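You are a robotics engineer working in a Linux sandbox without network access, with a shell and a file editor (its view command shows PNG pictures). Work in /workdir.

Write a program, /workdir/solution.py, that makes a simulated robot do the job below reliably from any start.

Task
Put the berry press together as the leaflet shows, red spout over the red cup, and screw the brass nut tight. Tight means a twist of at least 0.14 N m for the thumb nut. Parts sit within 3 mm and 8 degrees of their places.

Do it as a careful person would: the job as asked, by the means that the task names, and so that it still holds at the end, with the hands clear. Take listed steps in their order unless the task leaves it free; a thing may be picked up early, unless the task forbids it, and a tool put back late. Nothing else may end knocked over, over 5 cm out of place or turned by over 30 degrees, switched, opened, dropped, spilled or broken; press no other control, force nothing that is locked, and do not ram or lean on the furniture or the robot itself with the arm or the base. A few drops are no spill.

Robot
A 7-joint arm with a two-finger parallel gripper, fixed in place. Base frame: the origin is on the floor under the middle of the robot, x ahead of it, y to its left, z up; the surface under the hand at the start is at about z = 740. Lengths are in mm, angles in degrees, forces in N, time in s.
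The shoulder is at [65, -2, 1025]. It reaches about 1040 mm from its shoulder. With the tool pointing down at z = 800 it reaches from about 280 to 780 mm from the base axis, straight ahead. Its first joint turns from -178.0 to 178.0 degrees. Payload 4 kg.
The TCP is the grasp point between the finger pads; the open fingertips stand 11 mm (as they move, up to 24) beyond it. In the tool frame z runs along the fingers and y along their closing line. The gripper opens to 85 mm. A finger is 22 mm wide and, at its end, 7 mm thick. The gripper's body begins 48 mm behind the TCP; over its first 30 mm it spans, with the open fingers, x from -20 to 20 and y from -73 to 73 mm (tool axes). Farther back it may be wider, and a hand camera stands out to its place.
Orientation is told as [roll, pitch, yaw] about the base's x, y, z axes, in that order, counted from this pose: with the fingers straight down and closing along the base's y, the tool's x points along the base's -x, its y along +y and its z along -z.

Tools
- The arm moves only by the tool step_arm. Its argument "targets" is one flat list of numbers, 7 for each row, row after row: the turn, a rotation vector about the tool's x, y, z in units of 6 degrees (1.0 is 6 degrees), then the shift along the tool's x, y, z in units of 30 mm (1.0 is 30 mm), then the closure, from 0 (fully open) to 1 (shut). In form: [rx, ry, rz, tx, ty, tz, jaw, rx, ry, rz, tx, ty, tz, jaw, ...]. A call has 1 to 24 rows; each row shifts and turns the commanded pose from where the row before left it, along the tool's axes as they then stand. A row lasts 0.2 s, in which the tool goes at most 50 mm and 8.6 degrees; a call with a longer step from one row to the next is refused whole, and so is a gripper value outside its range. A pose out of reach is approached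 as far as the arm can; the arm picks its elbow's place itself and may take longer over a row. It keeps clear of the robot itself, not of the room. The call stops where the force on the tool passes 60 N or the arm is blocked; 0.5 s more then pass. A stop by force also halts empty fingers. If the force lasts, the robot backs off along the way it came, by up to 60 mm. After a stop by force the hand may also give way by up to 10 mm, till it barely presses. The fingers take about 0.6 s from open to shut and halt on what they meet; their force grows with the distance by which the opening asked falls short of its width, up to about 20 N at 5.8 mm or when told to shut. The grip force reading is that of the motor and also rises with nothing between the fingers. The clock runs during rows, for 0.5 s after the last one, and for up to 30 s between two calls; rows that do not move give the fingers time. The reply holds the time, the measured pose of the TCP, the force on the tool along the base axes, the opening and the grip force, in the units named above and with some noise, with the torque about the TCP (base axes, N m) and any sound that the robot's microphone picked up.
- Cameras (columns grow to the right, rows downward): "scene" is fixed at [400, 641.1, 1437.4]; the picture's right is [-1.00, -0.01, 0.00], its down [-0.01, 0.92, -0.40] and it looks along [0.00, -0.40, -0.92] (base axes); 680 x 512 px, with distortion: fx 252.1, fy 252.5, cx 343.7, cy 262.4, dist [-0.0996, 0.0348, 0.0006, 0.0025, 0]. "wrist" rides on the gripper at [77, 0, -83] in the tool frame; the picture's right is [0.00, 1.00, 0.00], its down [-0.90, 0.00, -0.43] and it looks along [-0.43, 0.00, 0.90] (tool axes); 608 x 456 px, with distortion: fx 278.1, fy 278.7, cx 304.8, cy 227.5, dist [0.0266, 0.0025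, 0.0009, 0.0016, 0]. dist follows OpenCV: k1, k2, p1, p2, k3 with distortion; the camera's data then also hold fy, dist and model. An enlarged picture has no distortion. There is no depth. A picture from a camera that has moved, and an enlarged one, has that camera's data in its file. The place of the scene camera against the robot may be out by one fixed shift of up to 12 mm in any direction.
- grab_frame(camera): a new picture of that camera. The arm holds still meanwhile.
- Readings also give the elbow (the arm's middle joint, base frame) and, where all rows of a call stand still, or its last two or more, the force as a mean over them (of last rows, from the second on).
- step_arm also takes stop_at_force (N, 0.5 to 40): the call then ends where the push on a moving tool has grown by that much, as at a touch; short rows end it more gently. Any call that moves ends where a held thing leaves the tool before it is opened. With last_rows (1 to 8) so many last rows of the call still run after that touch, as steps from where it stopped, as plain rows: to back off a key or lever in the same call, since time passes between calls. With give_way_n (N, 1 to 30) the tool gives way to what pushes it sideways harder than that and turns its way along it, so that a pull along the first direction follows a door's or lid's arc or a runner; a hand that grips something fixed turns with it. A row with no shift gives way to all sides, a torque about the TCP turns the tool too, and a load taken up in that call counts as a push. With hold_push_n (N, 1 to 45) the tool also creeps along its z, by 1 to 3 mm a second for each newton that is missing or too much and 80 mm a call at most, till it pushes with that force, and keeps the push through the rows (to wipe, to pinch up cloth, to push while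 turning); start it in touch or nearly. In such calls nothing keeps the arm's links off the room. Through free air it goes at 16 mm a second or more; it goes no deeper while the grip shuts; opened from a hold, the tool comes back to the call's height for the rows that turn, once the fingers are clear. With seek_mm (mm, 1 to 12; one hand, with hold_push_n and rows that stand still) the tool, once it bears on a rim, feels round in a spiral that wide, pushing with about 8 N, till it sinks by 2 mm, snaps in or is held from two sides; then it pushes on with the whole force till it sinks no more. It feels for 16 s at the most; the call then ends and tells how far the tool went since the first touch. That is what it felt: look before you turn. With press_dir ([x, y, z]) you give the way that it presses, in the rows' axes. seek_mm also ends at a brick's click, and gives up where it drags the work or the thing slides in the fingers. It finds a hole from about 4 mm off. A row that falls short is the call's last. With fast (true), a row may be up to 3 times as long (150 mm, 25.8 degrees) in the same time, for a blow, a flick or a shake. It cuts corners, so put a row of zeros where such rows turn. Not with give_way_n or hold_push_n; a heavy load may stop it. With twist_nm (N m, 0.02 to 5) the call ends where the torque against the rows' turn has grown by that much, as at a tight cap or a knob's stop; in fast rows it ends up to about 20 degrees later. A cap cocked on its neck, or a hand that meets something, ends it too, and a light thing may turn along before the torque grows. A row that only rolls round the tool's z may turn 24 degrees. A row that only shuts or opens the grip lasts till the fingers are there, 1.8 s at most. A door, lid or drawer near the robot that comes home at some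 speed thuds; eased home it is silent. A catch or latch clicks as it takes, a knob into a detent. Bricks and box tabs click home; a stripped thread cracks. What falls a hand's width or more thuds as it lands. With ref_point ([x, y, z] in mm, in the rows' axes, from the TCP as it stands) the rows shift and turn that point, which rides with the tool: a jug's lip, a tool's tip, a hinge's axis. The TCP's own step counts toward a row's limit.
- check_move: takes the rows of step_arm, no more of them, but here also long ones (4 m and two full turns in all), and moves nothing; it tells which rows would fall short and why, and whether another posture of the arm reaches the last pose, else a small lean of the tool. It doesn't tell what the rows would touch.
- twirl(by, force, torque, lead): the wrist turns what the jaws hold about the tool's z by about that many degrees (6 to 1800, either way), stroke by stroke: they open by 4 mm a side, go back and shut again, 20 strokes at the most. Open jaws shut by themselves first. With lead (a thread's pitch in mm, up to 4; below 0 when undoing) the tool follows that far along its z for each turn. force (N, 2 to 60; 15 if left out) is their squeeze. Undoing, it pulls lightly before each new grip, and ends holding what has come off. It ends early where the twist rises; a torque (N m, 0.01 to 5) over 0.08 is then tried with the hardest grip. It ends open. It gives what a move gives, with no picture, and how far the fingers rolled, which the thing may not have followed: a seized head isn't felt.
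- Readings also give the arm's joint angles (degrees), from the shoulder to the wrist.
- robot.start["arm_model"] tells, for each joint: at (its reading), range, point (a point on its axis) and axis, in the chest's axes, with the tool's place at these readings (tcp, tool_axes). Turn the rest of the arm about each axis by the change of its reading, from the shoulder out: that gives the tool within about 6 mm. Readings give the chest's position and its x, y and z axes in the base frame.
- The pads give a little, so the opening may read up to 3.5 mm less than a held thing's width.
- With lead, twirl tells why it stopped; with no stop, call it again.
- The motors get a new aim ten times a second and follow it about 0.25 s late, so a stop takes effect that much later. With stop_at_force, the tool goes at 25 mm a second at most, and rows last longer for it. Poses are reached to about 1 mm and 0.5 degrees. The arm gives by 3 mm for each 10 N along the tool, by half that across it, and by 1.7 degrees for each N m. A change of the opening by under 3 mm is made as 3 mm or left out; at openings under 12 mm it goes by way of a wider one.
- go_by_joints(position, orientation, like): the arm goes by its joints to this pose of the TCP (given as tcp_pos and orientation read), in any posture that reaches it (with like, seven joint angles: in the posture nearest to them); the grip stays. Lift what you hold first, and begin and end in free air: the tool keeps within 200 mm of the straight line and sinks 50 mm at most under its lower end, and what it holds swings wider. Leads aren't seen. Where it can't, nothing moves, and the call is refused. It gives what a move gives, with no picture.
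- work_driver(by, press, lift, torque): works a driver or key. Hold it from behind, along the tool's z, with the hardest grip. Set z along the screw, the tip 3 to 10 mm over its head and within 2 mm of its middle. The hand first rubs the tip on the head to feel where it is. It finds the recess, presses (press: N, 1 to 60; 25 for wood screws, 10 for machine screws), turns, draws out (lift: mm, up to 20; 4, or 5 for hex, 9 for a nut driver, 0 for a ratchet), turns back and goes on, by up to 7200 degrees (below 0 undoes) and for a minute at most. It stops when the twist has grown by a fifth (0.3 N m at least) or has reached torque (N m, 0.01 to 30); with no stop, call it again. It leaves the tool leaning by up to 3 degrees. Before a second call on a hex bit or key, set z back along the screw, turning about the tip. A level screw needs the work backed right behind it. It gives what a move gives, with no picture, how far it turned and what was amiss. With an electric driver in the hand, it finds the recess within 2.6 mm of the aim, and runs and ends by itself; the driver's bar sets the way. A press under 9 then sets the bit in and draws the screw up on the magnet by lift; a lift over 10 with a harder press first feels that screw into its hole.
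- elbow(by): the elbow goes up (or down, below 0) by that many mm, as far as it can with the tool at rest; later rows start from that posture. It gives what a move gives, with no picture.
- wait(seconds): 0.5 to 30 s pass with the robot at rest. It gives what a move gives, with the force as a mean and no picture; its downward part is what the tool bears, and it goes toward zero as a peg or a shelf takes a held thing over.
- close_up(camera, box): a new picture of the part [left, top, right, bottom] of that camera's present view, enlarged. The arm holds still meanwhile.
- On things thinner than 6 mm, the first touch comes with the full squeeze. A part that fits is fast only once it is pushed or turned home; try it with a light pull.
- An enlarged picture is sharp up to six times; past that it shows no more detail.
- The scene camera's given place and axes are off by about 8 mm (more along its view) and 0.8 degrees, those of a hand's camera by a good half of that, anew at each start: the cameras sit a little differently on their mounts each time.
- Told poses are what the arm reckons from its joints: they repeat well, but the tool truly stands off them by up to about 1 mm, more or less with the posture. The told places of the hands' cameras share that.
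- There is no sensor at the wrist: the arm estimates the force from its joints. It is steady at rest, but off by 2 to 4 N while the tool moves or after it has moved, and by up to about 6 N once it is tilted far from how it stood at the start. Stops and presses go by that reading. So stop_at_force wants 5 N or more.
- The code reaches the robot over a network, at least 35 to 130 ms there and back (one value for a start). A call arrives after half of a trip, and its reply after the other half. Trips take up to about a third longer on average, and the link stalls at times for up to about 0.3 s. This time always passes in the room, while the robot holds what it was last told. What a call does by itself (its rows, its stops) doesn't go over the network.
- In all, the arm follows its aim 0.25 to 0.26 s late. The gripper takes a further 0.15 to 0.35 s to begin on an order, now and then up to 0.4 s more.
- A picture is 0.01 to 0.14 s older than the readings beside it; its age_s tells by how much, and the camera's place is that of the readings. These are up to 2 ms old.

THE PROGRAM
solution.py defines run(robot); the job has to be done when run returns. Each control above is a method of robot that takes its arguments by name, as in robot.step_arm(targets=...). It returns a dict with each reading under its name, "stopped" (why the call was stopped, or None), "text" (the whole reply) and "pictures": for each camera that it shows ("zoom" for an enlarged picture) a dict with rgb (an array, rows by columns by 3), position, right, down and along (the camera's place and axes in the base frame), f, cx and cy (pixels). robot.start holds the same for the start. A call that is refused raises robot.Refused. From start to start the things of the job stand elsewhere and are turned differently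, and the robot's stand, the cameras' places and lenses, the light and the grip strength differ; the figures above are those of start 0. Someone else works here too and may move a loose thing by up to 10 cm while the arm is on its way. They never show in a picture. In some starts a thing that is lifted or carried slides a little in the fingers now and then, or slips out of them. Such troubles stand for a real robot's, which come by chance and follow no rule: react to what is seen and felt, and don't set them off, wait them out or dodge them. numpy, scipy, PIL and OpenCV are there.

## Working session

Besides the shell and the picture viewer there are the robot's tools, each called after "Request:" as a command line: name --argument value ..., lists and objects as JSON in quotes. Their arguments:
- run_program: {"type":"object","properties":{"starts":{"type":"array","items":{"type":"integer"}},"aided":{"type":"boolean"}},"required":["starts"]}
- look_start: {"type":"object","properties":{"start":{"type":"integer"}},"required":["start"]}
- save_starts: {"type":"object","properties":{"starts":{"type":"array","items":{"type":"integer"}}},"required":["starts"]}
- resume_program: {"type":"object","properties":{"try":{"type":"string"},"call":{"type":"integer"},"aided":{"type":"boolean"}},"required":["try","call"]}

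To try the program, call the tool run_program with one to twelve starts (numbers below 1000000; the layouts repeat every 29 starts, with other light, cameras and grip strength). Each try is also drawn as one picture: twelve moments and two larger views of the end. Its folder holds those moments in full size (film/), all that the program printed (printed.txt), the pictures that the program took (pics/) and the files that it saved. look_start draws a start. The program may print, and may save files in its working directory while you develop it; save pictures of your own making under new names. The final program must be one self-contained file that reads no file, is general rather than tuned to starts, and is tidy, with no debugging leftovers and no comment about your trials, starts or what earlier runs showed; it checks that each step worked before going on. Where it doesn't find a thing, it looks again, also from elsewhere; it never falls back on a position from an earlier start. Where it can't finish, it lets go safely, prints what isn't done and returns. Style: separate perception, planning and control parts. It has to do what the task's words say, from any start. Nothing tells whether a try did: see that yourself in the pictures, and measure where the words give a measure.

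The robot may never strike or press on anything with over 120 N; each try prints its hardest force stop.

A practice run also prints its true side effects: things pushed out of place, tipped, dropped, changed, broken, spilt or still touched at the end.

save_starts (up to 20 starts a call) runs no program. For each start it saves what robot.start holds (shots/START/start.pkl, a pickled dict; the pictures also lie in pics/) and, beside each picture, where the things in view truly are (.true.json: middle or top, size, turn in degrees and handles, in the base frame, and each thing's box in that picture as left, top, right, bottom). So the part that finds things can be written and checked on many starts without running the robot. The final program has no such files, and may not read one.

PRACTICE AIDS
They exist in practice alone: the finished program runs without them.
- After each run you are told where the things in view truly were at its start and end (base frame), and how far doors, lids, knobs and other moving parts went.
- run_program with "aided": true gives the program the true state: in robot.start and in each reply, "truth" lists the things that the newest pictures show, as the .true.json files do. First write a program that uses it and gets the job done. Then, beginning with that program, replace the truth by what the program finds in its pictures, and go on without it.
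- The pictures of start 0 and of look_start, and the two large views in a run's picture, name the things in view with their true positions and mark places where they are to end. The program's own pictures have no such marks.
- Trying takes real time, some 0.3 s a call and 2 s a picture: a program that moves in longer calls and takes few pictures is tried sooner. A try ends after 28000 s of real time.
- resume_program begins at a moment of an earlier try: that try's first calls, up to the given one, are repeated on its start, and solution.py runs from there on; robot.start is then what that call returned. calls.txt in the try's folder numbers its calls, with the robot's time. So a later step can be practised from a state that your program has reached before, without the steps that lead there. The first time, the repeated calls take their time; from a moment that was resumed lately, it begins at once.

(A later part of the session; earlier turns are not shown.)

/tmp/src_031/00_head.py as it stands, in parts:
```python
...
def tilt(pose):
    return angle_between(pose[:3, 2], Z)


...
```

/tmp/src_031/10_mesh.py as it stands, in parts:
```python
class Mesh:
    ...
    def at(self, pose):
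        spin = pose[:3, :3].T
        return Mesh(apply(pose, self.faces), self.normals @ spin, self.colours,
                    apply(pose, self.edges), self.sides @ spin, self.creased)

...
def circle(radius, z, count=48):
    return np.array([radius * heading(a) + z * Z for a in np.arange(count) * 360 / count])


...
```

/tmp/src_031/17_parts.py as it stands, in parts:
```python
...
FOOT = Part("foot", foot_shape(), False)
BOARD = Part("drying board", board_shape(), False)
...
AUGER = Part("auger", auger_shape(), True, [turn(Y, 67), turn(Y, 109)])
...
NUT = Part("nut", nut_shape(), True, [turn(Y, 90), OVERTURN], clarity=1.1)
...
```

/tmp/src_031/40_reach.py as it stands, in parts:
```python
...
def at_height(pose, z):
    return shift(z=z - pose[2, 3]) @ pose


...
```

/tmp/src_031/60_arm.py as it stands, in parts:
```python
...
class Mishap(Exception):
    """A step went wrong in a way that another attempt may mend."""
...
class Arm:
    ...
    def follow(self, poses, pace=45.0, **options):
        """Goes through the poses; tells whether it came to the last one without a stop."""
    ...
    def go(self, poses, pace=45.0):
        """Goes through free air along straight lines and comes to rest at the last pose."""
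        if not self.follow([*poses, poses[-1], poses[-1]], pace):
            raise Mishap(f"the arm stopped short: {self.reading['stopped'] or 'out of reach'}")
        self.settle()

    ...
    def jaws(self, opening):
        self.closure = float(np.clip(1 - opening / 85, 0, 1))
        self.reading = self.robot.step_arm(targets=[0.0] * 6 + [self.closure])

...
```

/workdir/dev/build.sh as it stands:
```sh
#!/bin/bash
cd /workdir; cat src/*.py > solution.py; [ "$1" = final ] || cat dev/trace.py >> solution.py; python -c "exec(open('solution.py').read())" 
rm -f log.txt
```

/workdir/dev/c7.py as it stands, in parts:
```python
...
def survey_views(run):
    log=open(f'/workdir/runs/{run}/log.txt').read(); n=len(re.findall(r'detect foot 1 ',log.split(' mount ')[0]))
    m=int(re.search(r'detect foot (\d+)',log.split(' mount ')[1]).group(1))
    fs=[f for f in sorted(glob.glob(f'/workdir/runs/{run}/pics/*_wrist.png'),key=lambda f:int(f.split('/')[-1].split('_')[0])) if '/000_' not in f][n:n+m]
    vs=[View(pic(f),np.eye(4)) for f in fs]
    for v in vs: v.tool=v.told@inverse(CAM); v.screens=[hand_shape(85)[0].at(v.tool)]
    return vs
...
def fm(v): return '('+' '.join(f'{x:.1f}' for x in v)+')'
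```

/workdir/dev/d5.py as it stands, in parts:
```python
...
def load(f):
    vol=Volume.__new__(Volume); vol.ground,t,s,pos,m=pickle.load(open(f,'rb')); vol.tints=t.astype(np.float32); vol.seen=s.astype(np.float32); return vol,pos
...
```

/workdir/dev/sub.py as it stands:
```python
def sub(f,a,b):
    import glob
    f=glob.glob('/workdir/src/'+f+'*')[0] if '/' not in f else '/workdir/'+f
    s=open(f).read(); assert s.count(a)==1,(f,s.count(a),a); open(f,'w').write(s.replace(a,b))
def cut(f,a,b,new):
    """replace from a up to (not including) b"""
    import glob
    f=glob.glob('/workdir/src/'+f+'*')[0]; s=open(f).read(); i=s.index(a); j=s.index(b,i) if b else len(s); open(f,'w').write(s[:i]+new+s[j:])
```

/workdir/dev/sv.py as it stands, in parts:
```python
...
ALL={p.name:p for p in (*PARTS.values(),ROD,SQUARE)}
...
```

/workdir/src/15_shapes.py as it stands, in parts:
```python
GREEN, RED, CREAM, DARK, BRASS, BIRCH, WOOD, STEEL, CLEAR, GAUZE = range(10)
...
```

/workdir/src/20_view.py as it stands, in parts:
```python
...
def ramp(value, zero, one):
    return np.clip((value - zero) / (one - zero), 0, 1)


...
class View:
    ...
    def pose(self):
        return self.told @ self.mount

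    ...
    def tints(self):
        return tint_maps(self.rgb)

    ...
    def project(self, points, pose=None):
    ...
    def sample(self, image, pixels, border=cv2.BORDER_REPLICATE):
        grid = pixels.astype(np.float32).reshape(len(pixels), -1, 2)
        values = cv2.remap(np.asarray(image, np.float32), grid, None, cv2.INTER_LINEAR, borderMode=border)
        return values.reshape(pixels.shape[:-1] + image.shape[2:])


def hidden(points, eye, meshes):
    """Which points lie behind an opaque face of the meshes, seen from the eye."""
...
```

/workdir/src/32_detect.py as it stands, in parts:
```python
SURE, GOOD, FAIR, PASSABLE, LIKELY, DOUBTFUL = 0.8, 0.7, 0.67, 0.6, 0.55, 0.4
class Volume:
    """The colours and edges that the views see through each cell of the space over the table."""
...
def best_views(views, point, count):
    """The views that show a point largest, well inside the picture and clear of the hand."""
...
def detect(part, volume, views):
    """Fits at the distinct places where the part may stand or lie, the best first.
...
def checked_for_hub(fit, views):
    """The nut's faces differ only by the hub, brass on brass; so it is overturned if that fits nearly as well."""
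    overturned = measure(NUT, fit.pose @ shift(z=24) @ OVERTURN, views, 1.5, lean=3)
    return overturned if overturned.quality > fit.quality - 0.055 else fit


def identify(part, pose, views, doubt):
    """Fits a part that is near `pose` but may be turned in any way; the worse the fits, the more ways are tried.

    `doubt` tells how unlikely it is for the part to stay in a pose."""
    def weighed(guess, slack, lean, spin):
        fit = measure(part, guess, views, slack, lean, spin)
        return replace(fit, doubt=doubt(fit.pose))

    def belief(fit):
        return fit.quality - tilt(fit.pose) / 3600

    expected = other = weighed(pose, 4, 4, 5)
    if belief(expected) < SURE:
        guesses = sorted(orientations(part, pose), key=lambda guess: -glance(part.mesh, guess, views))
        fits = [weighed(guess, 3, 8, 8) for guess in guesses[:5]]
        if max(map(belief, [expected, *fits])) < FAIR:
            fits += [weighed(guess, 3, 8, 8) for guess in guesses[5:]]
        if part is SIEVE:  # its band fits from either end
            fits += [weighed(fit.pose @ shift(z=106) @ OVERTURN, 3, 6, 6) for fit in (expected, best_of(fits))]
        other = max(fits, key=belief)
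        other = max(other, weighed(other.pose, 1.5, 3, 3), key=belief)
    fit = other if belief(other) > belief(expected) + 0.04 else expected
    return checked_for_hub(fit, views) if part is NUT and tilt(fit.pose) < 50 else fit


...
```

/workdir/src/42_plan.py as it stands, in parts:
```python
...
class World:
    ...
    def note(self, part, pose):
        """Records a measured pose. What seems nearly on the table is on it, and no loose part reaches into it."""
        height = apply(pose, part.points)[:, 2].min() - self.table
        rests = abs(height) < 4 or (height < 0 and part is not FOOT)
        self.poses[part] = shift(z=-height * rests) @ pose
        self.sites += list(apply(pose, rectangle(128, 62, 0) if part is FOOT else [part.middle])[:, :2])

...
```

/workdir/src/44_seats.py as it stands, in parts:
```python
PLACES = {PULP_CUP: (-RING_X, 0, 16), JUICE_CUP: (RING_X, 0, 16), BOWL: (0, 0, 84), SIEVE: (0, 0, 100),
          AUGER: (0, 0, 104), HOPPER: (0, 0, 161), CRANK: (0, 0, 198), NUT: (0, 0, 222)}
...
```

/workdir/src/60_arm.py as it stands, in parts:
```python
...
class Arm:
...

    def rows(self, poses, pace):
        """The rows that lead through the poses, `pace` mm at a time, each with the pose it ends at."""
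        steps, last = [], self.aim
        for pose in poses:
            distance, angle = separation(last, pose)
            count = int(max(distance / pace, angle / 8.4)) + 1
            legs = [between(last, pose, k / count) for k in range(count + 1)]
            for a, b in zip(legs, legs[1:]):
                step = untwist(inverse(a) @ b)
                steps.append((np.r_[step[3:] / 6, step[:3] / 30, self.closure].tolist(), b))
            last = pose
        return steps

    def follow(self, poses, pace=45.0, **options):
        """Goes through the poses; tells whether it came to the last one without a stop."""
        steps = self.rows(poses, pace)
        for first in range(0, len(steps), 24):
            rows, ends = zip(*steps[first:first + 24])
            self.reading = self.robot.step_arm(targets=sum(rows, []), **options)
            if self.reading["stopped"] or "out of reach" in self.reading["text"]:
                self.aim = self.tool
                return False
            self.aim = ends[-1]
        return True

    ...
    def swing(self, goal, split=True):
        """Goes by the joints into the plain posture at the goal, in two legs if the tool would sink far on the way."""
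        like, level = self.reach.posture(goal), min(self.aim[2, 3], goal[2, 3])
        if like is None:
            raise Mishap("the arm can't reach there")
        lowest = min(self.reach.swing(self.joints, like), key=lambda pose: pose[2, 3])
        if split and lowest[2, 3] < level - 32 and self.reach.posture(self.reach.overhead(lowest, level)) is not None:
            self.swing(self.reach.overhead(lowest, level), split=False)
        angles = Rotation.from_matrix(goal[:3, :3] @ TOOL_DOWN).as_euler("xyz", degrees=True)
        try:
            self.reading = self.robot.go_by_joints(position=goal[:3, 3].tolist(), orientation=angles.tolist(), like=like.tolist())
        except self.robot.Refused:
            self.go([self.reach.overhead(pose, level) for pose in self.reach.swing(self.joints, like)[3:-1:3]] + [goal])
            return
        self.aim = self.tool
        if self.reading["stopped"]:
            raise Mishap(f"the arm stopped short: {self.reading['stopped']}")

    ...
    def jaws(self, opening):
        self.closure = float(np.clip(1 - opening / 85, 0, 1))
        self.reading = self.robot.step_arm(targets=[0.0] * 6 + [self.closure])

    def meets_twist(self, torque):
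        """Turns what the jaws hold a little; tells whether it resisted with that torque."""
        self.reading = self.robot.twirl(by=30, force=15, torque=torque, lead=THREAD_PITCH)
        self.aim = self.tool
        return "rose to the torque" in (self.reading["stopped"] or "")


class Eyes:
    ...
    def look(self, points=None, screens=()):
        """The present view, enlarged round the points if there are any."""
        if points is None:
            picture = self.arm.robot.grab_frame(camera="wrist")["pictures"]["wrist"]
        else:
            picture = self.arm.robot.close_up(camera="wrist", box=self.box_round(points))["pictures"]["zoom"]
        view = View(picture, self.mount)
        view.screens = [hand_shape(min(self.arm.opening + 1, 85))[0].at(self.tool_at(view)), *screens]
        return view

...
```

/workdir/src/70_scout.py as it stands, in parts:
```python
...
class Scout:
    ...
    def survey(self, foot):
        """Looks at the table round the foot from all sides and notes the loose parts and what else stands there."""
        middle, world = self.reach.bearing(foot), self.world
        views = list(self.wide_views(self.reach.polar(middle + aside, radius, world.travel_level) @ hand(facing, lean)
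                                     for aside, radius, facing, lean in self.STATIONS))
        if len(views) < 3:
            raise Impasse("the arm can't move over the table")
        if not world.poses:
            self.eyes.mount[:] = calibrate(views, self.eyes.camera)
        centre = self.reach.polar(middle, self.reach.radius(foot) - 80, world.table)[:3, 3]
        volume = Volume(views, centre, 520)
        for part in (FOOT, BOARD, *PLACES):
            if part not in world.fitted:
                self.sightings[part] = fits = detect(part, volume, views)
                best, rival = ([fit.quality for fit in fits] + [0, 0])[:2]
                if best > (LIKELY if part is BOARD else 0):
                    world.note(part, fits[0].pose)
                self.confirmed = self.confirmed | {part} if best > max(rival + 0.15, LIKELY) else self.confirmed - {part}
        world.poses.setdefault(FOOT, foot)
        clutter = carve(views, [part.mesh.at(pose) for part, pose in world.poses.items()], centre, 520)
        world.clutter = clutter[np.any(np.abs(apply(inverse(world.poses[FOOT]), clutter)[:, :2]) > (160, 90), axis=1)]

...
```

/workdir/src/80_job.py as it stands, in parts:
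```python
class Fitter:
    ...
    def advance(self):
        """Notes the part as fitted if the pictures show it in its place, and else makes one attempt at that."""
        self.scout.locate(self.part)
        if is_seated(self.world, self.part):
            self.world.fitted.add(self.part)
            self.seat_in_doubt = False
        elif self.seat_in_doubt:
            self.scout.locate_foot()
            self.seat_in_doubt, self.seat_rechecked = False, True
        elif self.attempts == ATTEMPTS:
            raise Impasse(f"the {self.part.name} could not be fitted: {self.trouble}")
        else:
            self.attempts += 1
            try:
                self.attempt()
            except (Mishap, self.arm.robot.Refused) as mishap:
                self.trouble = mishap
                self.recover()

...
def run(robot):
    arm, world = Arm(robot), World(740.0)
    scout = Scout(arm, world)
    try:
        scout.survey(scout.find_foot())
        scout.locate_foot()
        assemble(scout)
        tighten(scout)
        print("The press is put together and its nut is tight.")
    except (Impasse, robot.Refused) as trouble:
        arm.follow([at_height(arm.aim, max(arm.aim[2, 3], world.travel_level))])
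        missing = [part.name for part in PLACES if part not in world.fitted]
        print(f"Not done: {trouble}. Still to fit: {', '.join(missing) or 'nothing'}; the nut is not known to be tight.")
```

View /tmp/a.jpg

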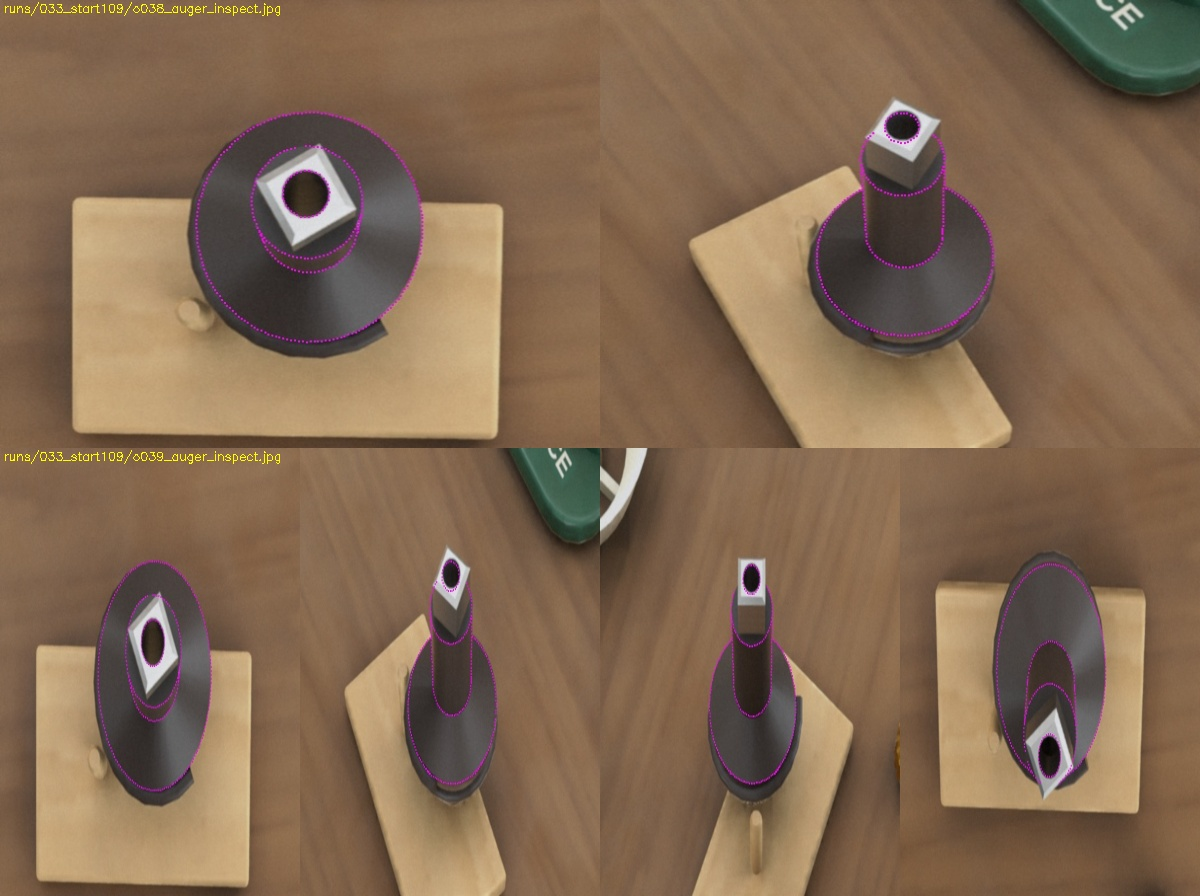

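```bash
cd /workdir && cat dev/c7.py | head -40; cat dev/sv.py; grep -l "detect drying board 8 \['0.5" runs/03*/log.txt; grep -l "detect drying board 8 \['0.6" runs/03[23]*/log.txt
```

```text
"""Calibration benchmark: refit traced inspect/watch records under other mounts."""
exec(open('/workdir/dev/sv.py').read())
import re,os
def survey_views(run):
    log=open(f'/workdir/runs/{run}/log.txt').read(); n=len(re.findall(r'detect foot 1 ',log.split(' mount ')[0]))
    m=int(re.search(r'detect foot (\d+)',log.split(' mount ')[1]).group(1))
    fs=[f for f in sorted(glob.glob(f'/workdir/runs/{run}/pics/*_wrist.png'),key=lambda f:int(f.split('/')[-1].split('_')[0])) if '/000_' not in f][n:n+m]
    vs=[View(pic(f),np.eye(4)) for f in fs]
    for v in vs: v.tool=v.told@inverse(CAM); v.screens=[hand_shape(85)[0].at(v.tool)]
    return vs
def records(run,per=1):
    out=[]; seen={}
    for l in open(f'/workdir/runs/{run}/log.txt'):
        m=re.match(r'\[\d+\] o(\d+) (inspect|watch) (\w+).* s([\d.]+) c.*ttilt (\d+)',l)
        if m and float(m[4])>0.75 and m[3] in('pulp','juice','sieve','hopper','nut') and int(m[5])<4:
            key=(m[2],m[3]); seen[key]=seen.get(key,0)+1
            if seen[key]<=per: d=record(run,int(m[1])); d['kind']=m[2]; out.append(d)
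    return out
def errors(recs,mount):
    E={'inspect':[],'watch':[]}
    for d in recs:
        v=d['views'][0]; pose=v.told@mount@inverse(v.told@d['mount'])@d['fit']
        for v in d['views']: v.mount=mount
        f=measure(d['part'],pose,d['views'],1.2,lean=1.5)
        E[d['kind']].append(apply(f.pose,d['part'].middle)-d['truth']['centre'])
    return {k:np.array(v) for k,v in E.items()}
RUNS=[r.split('/')[-1] for r in sorted(glob.glob('/workdir/runs/025_start*'))]
def fm(v): return '('+' '.join(f'{x:.1f}' for x in v)+')'
import glob,json,pickle,time,sys
for f in sorted(glob.glob('/workdir/src/[0-5]*.py')): exec(open(f).read())
CAM=frame((76.8,0,-82.5),Rotation.from_matrix(np.array([[0,1,0],[-.9028,0,-.43],[-.43,0,.9028]]).T).as_matrix())
def pic(f):
    d=json.load(open(f[:-4]+'.json')); d['rgb']=cv2.imread(f)[...,::-1].copy(); return d
def survey(s,run='017',n=9):
    mount=np.eye(4); vs=[]
    for f in sorted(glob.glob(f'/workdir/runs/{run}_start{s}/pics/*_wrist.png'))[1:n+1]:
        v=View(pic(f),mount); v.tool=v.told@inverse(CAM); v.screens=[hand_shape(85)[0].at(v.tool)]; vs.append(v)
    return vs,mount,json.load(open(f'/workdir/runs/{run}_start{s}/truth.json'))
SHAPES={'berry press foot':foot_shape(),'pulp cup':cup_shape(CREAM),'juice cup':cup_shape(RED),'press bowl':bowl_shape(),'cone sieve':sieve_shape(),'auger':auger_shape(),'hopper':hopper_shape(),'berry press crank':crank_shape(),'thumb nut':nut_shape()}
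def true_pose(t):
    return shift(t['centre'][0],t['centre'][1],t['foot_top_z'][0])@turn(Z,t['yaw'])@shift({'berry press crank':-42,'press bowl':2,'auger':-1}.get(t['name'],0))
STARTS=[0,1,2,3,4,5,6,7,8,9,11,12]
def overlay(v,items,k=1.5):
    im=cv2.resize(v.rgb[...,::-1],None,fx=k,fy=k,interpolation=cv2.INTER_CUBIC)
    for mesh,pose in items:
        p,w=visible_edges(mesh,pose,v,600)
        for u in ((v.project(apply(pose,p))+0.5)*k-0.5).round().astype(int): im[u[1]:u[1]+1,u[0]:u[0]+1]=(255,0,255)
    return im
PARTS={'berry press foot':FOOT,'drying board':BOARD,'pulp cup':PULP_CUP,'juice cup':JUICE_CUP,'press bowl':BOWL,'cone sieve':SIEVE,'auger':AUGER,'hopper':HOPPER,'berry press crank':CRANK,'thumb nut':NUT}
MOUNTS=pickle.load(open('/workdir/dev/mounts.pkl','rb'))
ALL={p.name:p for p in (*PARTS.values(),ROD,SQUARE)}
def record(run,k):
    """A traced fit: its dict with real Views."""
    d=pickle.load(open(f'/workdir/runs/{run}/o{k:03d}.pkl','rb')); fs=[f for f in sorted(glob.glob(f'/workdir/runs/{run}/pics/*.png'),key=lambda f:int(f.split('/')[-1].split('_')[0])) if '/000_' not in f]
    d['part']=ALL[d['part']]; w=World(740); w.poses={ALL[n]:q for n,q in d['world'].items()}; vs=[]
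    for i,T,op in d['views']:
        v=View(pic(fs[i-1]),d['mount'],[hand_shape(min(op+1,85))[0].at(T)]+w.meshes(d['pose'],d['part'])); v.tool=T; v.file=fs[i-1]; vs.append(v)
    d['views']=vs; d['world']=w; d['tag']=glob.glob(f'/workdir/runs/{run}/o{k:03d}_*.jpg')[0].split('_',4)[-1][:-4] if True else ''
    return d
runs/030_start96/log.txt
runs/031_start96/log.txt
runs/032_start96/log.txt
runs/033_start109/log.txt
runs/032_start102/log.txt
runs/032_start103/log.txt
runs/032_start104/log.txt
runs/033_start102/log.txt
runs/033_start116/log.txt
```

```bash
cd /workdir && cat > dev/b1.py <<'EOF'
exec(open('/workdir/dev/c7.py').read())
for run in sys.argv[1:]:
    vs=survey_views(run); d=pickle.load(open(sorted(glob.glob(f'/workdir/runs/{run}/o*.pkl'))[0],'rb'))
    for v in vs: v.mount=d['mount']
    poses={ALL[n]:q for n,q in d['world'].items()}
    c=poses[FOOT][:3,3]*[.9,.9,1]; c[2]=740
    vol=Volume(vs,c,520)
    a=detect(BOARD,vol,vs)
    for v in vs: v.screens+= [p.mesh.at(q) for p,q in poses.items() if p is not BOARD]
    b=detect(BOARD,vol,vs)
    print(run,[[f'{f.score:.2f}/{f.colour:.2f}{fm(f.pose[:3,3])}' for f in x[:2]] for x in (a,b)],flush=True)
EOF
OMP_NUM_THREADS=1 python dev/b1.py 033_start109 033_start102 033_start116 & OMP_NUM_THREADS=1 python dev/b1.py 032_start96 032_start103 033_start107; wait
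```

```text
033_start109 [['0.83/0.15(456.7 332.3 739.6)', '0.34/0.81(901.7 334.9 746.6)'], ['0.95/0.22(456.7 332.4 739.6)', '0.34/0.81(901.7 334.9 746.6)']]
032_start96 [['0.69/0.31(374.1 228.7 739.6)', '0.46/0.97(432.7 1.8 741.8)'], ['0.75/0.49(374.1 228.5 739.5)', '0.46/0.97(432.7 1.8 741.8)']]
033_start102 [['0.85/0.36(489.2 335.5 738.3)', '0.60/0.49(339.5 258.5 728.3)'], ['0.91/0.54(489.2 335.5 738.2)', '0.60/0.49(339.5 258.5 728.3)']]
032_start103 [['0.69/0.85(426.8 134.6 741.3)', '0.55/0.33(490.9 28.1 731.0)'], ['0.69/0.85(426.8 134.5 741.3)', '0.55/0.33(490.9 28.1 731.0)']]
033_start107 [['0.92/0.78(515.3 226.5 739.4)', '0.48/0.44(753.6 289.8 746.5)'], ['0.92/0.78(515.3 226.5 739.4)', '0.48/0.44(753.6 289.8 746.5)']]
033_start116 [['0.85/0.39(500.8 259.1 740.5)', '0.56/0.64(667.7 197.9 725.0)'], ['0.92/0.63(500.8 259.1 740.4)', '0.50/0.79(591.2 20.2 750.3)']]
```

```bash
cd /workdir && cat > dev/b2.py <<'EOF'
exec(open('/workdir/dev/c7.py').read())
for run in sys.argv[1:]:
    vs=survey_views(run); d=pickle.load(open(sorted(glob.glob(f'/workdir/runs/{run}/o*.pkl'))[0],'rb'))
    for v in vs: v.mount=d['mount']
    m=re.search(r"detect drying board 8 \['[\d.]+\((\S+) (\S+)\)",open(f'/workdir/runs/{run}/log.txt').read()); c=np.array([float(m[1]),float(m[2]),752])
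    poses={ALL[n]:q for n,q in d['world'].items()}
    print(run)
    for v in best_views(vs,c,4):
        r, g, b = np.log(cv2.GaussianBlur(v.rgb.astype(np.float32), (0, 0), 0.8) + 8).transpose(2, 0, 1)
        warm, yellow = r - g, g - b
        woody = (np.abs(warm - 0.3) < 0.12) & (np.abs(yellow - 0.38) < 0.2)
        wood = [np.median(x[woody]) for x in (warm,yellow,g)]
        pts=c+circle(20,0,16); keep=~hidden(pts,v.pose[:3,3],[poses[AUGER] is not None and AUGER.mesh.at(poses[AUGER])]); px=v.project(pts[keep])
        print('  wood',np.round(wood,2),round(woody.mean(),2),'board',[round(float(np.median(v.sample(x,px))),2) for x in (warm,yellow,g)],'tint',round(float(np.median(v.sample(v.tints[...,BIRCH],px))),2))
EOF
OMP_NUM_THREADS=1 python dev/b2.py 033_start109 032_start96 033_start107 033_start116
```

```text
033_start109
  wood [0.23 0.28 4.47] 0.42 board [0.18, 0.29, 4.6] tint 0.0
  wood [0.23 0.28 4.69] 0.49 board [0.18, 0.31, 4.85] tint 0.0
  wood [0.22 0.3  4.71] 0.46 board [0.17, 0.31, 4.84] tint 0.0
  wood [0.22 0.31 4.85] 0.47 board [0.17, 0.31, 4.88] tint 0.0
032_start96
  wood [0.19 0.25 4.62] 0.08 board [0.1, 0.27, 5.04] tint 1.0
  wood [0.19 0.25 4.46] 0.07 board [0.11, 0.27, 4.79] tint 0.38
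  wood [0.19 0.27 4.63] 0.12 board [0.1, 0.24, 4.7] tint 0.0
033_start107
  wood [0.27 0.32 4.87] 0.51 board [0.2, 0.32, 5.36] tint 1.0
  wood [0.27 0.34 4.82] 0.54 board [0.22, 0.34, 5.17] tint 0.61
  wood [0.29 0.3  4.55] 0.47 board [0.22, 0.33, 5.14] tint 1.0
  wood [0.29 0.3  4.66] 0.57 board [0.2, 0.3, 5.19] tint 1.0
033_start116
  wood [0.26 0.31 4.76] 0.36 board [0.17, 0.32, 5.26] tint 1.0
  wood [0.26 0.3  4.62] 0.43 board [0.17, 0.3, 5.14] tint 1.0
  wood [0.26 0.32 4.79] 0.43 board [0.18, 0.33, 5.15] tint 0.62Traceback (most recent call last):
  File "/workdir/dev/b2.py", line 14, in <module>
    print('  wood',np.round(wood,2),round(woody.mean(),2),'board',[round(float(np.median(v.sample(x,px))),2) for x in (warm,yellow,g)],'tint',round(float(np.median(v.sample(v.tints[...,BIRCH],px))),2))
                                                                                         ~~~~~~~~^^^^^^
  File "<string>", line 126, in sample
ValueError: cannot reshape array of size 0 into shape (0,newaxis,2)
```

```bash
cd /workdir && python - <<'EOF'
exec(open('/workdir/dev/sub.py').read())
cut('70', "        for part in (FOOT, BOARD, *PLACES):\n", "        world.poses.setdefault(FOOT, foot)\n", '''        for part in (FOOT, *PLACES):
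            if part not in world.fitted:
                self.sightings[part] = fits = detect(part, volume, views)
                best, rival = ([fit.quality for fit in fits] + [0, 0])[:2]
                if fits:
                    world.note(part, fits[0].pose)
                self.confirmed = self.confirmed | {part} if best > max(rival + 0.15, LIKELY) else self.confirmed - {part}
        for view in views:
            view.screens += [part.mesh.at(world.poses[part]) for part in self.confirmed]
        for fit in detect(BOARD, volume, views)[:1]:
            if fit.quality > LIKELY or fit.score > SURE:
                world.note(BOARD, fit.pose)
''')
sub('32', """    `doubt` tells how unlikely it is for the part to stay in a pose.\"\"\"""", """    `doubt` tells how unlikely it is for the part to stay in a pose; a very good fit is believed all the same.\"\"\"""")
sub('32', """    return checked_for_hub(fit, views) if part is NUT and tilt(fit.pose) < 50 else fit
""", """    fit = replace(fit, doubt=fit.doubt * ramp(fit.quality + fit.doubt, SURE, GOOD))
    return checked_for_hub(fit, views) if part is NUT and tilt(fit.pose) < 50 else fit
""")
EOF
sed -n '/def survey/,/def close_view/p' src/70_scout.py; cat src/30_calibrate.py src/40_reach.py
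```

```text
    def survey(self, foot):
        """Looks at the table round the foot from all sides and notes the loose parts and what else stands there."""
        middle, world = self.reach.bearing(foot), self.world
        views = list(self.wide_views(self.reach.polar(middle + aside, radius, world.travel_level) @ hand(facing, lean)
                                     for aside, radius, facing, lean in self.STATIONS))
        if len(views) < 3:
            raise Impasse("the arm can't move over the table")
        if not world.poses:
            self.eyes.mount[:] = calibrate(views, self.eyes.camera)
        centre = self.reach.polar(middle, self.reach.radius(foot) - 80, world.table)[:3, 3]
        volume = Volume(views, centre, 520)
        for part in (FOOT, *PLACES):
            if part not in world.fitted:
                self.sightings[part] = fits = detect(part, volume, views)
                best, rival = ([fit.quality for fit in fits] + [0, 0])[:2]
                if fits:
                    world.note(part, fits[0].pose)
                self.confirmed = self.confirmed | {part} if best > max(rival + 0.15, LIKELY) else self.confirmed - {part}
        for view in views:
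            view.screens += [part.mesh.at(world.poses[part]) for part in self.confirmed]
        for fit in detect(BOARD, volume, views)[:1]:
            if fit.quality > LIKELY or fit.score > SURE:
                world.note(BOARD, fit.pose)
        world.poses.setdefault(FOOT, foot)
        clutter = carve(views, [part.mesh.at(pose) for part, pose in world.poses.items()], centre, 520)
        world.clutter = clutter[np.any(np.abs(apply(inverse(world.poses[FOOT]), clutter)[:, :2]) > (160, 90), axis=1)]

    def close_view(self, part, pose, margin=6.0):


def ray_gaps(mount, first, second, rays, other_rays):
    """By how many pixels' worth pairs of rays miss each other, and whether they meet at a fair range."""
    a, b = first.told @ mount, second.told @ mount
    rays, other_rays, baseline = rays @ a[:3, :3].T, other_rays @ b[:3, :3].T, (b - a)[:3, 3]
    normals = np.cross(rays, other_rays)
    spread = np.linalg.norm(normals, axis=1) + 1e-9
    ranges = np.array([np.sum(np.cross(baseline, r) * normals, axis=1) / spread ** 2 for r in (rays, other_rays)])
    gaps = normals @ baseline / spread / (0.4 + 0.0008 * np.linalg.norm(ranges, axis=0))
    return gaps, (spread > 0.05) & np.all((ranges > 150) & (ranges < 1200), axis=0)


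def matched_rays(views):
    """For each pair of views, the rays to the features that both show."""
    detector, features = cv2.SIFT_create(1500, contrastThreshold=0.015), []
    for view in views:
        spots, looks = detector.detectAndCompute(cv2.cvtColor(view.rgb, cv2.COLOR_RGB2GRAY), None)
        features.append((view, view.rays(np.array([spot.pt for spot in spots]) - 0.25), looks))
    for (first, rays, looks), (second, other_rays, other_looks) in itertools.combinations(features, 2):
        matches = np.array([(best.queryIdx, best.trainIdx) for best, next_best in
                            cv2.BFMatcher().knnMatch(looks, other_looks, k=2)
                            if best.distance < 0.75 * next_best.distance], int).reshape(-1, 2)
        rays, other_rays = rays[matches[:, 0]], other_rays[matches[:, 1]]
        gaps, fair = ray_gaps(np.eye(4), first, second, rays, other_rays)
        fair &= np.abs(gaps) < 25
        yield first, second, rays[fair], other_rays[fair]


def blended(views, camera):
    """The mean of the views, in the tool's frame: it shows the fingers sharply and little else."""
    blend = copy(views[0])
    blend.told, blend.mount, blend.screens, blend.edge_fields = camera, np.eye(4), [], {}
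    blend.smooth = np.mean([view.smooth for view in views], axis=0)
    return blend


def calibrate(views, camera):
    """The correction to the hand camera's told pose, which is `camera` in the tool's frame.

    The open finger pads give its shift, and the features that the views share give its turn about them."""
    def mount_for(rotation):
        return inverse(camera) @ twist(np.r_[0, 0, 0, rotation]) @ shifted

    def misfit(rotation):
        return np.concatenate([ray_gaps(mount_for(rotation), *pair)[0] for pair in pairs] + [rotation / 0.6])

    pairs, blend = list(matched_rays(views)), blended(views, camera)
    for slack, depths in ((4, range(-18, 19, 4)), (1, [0])):
        fits = [fit_pose(pads_shape(), frame(depth * camera[:3, 2]), [blend], np.eye(4), np.r_[[slack] * 3, 0, 0, 0])
                for depth in depths]
        shifted, rotation = inverse(max(fits, key=lambda fit: fit.score).pose) @ blend.pose, np.zeros(3)
        for tolerance in (5, 2, 1, 0.5):
            rotation = least_squares(misfit, rotation, loss="cauchy", f_scale=tolerance).x
        blend.mount = mount_for(rotation)
    return blend.mount


# ======================================================================================
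# Planning
# ======================================================================================

def hand(facing, lean=0.0, side=0.0):
    """A downward tool with its camera towards the bearing `facing`, leaning back from there by `lean`."""
    return turn(Z, facing + 180) @ frame(axes=TOOL_DOWN) @ turn(X, side) @ turn(Y, lean)


def at_height(pose, z):
    return shift(z=z - pose[2, 3]) @ pose


class Kinematics:
    """The arm's reach, with its elbow up and its wrist unwound."""

    MARGINS = np.array([15, 8, 0, 14, 40, 6, 20])
    MAST_LIMIT = 82.0

    def __init__(self, start):
        model = start["arm_model"]
        chest = frame(start["chest position"], np.array(start["chest axes"], float).T)
        self.rest = np.array(model["at"], float)
        self.low, self.high = np.array(model["range"], float).T + (self.MARGINS, -self.MARGINS)
        self.high[0] = min(self.high[0], self.MAST_LIMIT)
        self.points = apply(chest, model["point"])
        self.axes = unit(np.array(model["axis"], float) @ chest[:3, :3].T)
        self.tool = tool_pose(start)
        self.column = frame(self.points[0] * (1, 1, 0))

    def forward(self, joints):
        """The tool's pose, and a point on and the direction of each joint's axis."""
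        spins = Rotation.from_rotvec(self.axes * np.radians(joints - self.rest)[:, None]).as_matrix()
        pose, points, axes = np.eye(4), [], []
        for point, axis, spin in zip(self.points, self.axes, spins):
            points.append(apply(pose, point))
            axes.append(pose[:3, :3] @ axis)
            pose = pose @ frame(point - spin @ point, spin)
        return pose @ self.tool, np.array(points), np.array(axes)

    def posture(self, tool, joints=None):
        """Joint angles that reach the pose with some travel to spare, or None.

        They are the plain ones, or else those into which the arm comes from `joints`. The elbow swivels
        out of the way where the first joint would take it into the robot's own mast."""
        freedom = np.array([1, 1, 0.1 if joints is None else 1, 1, 1, 1, 1])
        if joints is None:
            joints = np.array([min(self.bearing(tool @ shift(z=-300)), self.high[0]), 30, 0, 70, 0, 60, 0], float)
            spin = Rotation.from_matrix((inverse(self.forward(joints)[0]) @ tool)[:3, :3]).as_quat()
            joints[6] = -wrap(2 * np.degrees(np.arctan2(spin[2], spin[3])))
        for _ in range(30):
            pose, points, axes = self.forward(joints)
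            error = np.r_[(tool - pose)[:3, 3], 300 * Rotation.from_matrix((tool @ inverse(pose))[:3, :3]).as_rotvec()]
            if np.linalg.norm(error) < 0.5:
                return joints
            slopes = np.vstack([np.cross(axes, pose[:3, 3] - points).T, 300 * axes.T])
            for weights in (freedom, np.array([0, 1, 1, 1, 1, 1, 1])):
                step = slopes.T @ np.linalg.solve(slopes * weights ** 2 @ slopes.T + 50 * np.eye(6), error) * weights ** 2
                if joints[0] < self.high[0] or step[0] < 0:
                    break
            joints = np.clip(joints + np.degrees(step) * min(1, 0.5 / np.abs(step).max()), self.low, self.high)
        return None

    @staticmethod
    def cramp(joints):
        """A cost for an elbow that is swivelled far, and for a wrist so straight that small moves whirl its joints."""
        return max(abs(joints[2]) - 30, 0) / 5 + max(26 - abs(joints[5]), 0) / 2

    def track(self, poses, joints=None):
        """The joint angles after following the poses in turn, or None if the arm gets stuck on the way."""
        for pose in poses:
            joints = self.posture(pose, joints)
            if joints is None:
                break
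        return joints

    def swing(self, start, goal):
        """The tool's poses on the even move of the joints between two postures."""
        return [self.forward(joints)[0] for joints in np.linspace(start, goal, int(np.abs(goal - start).max() / 2.5) + 2)]

    def bearing(self, pose):
        return bearing((pose - self.column)[:3, 3])

    def radius(self, pose):
        return float(np.linalg.norm((pose - self.column)[:2, 3]))

    def polar(self, angle, radius, z):
        return self.column @ turn(Z, angle) @ shift(radius, 0, z)

    def overhead(self, pose, z):
        """The pose raised to at least z, and drawn in towards the arm's column or righted as far as reach demands."""
        raised = at_height(pose, max(z, pose[2, 3]))
        eased = (frame(-pull * heading(self.bearing(pose))) @ between(raised, aligned(raised, -Z), share)
                 for share, pull in itertools.product((0, 0.35, 0.7), (0, 25, 50, 80, 120, 170)))
        return next((pose for pose in eased if self.posture(pose) is not None), raised)

    def strain(self, tools):
        """A cheap estimate of how awkward poses are; infinite where they are out of the question."""
        def bearings(vectors):
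            return np.degrees(np.arctan2(vectors[..., 1], vectors[..., 0]))

        ahead, along, place = tools[..., :3, 0], tools[..., :3, 2], tools[..., :3, 3] - self.points[1]
        turned, wrist = wrap(bearings(ahead + 0.5 * along) - bearings(place)), place - 310 * along
        stretch, aside = np.linalg.norm(wrist, axis=-1), np.linalg.norm(wrist[..., :2], axis=-1)
        cost = 2 * (turned / 90) ** 2 + np.maximum(stretch - 690, 0) / 12 + np.maximum(320 - aside, 0) / 20 \
            + np.maximum(bearings(wrist) - self.high[0], 0) / 8
        return np.where((along[..., 2] > 0.15) | (stretch > 732) | (aside < 230), np.inf, cost)
```

```bash
cd /workdir && python - <<'EOF'
exec(open('/workdir/dev/sub.py').read())
sub('60', '''    def rows(self, poses, pace):''', '''    def order(self, control, **arguments):
        """Calls one of the robot's controls; a refusal counts as a mishap."""
        try:
            return getattr(self.robot, control)(**arguments)
        except self.robot.Refused as refusal:
            raise Mishap(f"the robot refused {control}: {refusal}") from None

    def rows(self, poses, pace):''')
sub('60', 'self.robot.step_arm(targets=sum(rows, []), **options)', 'self.order("step_arm", targets=sum(rows, []), **options)')
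sub('60', '''self.robot.go_by_joints(position=goal[:3, 3].tolist(), orientation=angles.tolist(), like=like.tolist())
        except self.robot.Refused:''', '''self.order("go_by_joints", position=goal[:3, 3].tolist(), orientation=angles.tolist(), like=like.tolist())
        except Mishap:''')
sub('60', 'self.robot.step_arm(targets=[0.0] * 6 + [self.closure])', 'self.order("step_arm", targets=[0.0] * 6 + [self.closure])')
sub('60', 'self.robot.twirl(by=30,', 'self.order("twirl", by=30,')
sub('60', 'self.arm.robot.grab_frame(camera="wrist")', 'self.arm.order("grab_frame", camera="wrist")')
sub('60', 'self.arm.robot.close_up(camera="wrist",', 'self.arm.order("close_up", camera="wrist",')
sub('80', 'except (Mishap, self.arm.robot.Refused) as mishap:', 'except Mishap as mishap:')
sub('80', '''    except (Impasse, robot.Refused) as trouble:
        arm.follow([at_height(arm.aim, max(arm.aim[2, 3], world.travel_level))])
''', '''    except (Impasse, Mishap) as trouble:
        with suppress(Mishap):
            arm.go([at_height(arm.aim, max(arm.aim[2, 3], world.travel_level))])
            arm.jaws(85)
''')
EOF
dev/build.sh; cp -r src /tmp/src_034; cat dev/sub.py
```

```text
def sub(f,a,b):
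    import glob
    f=glob.glob('/workdir/src/'+f+'*')[0] if '/' not in f else '/workdir/'+f
    s=open(f).read(); assert s.count(a)==1,(f,s.count(a),a); open(f,'w').write(s.replace(a,b))
def cut(f,a,b,new):
    """replace from a up to (not including) b"""
    import glob
    f=glob.glob('/workdir/src/'+f+'*')[0]; s=open(f).read(); i=s.index(a); j=s.index(b,i) if b else len(s); open(f,'w').write(s[:i]+new+s[j:])
```

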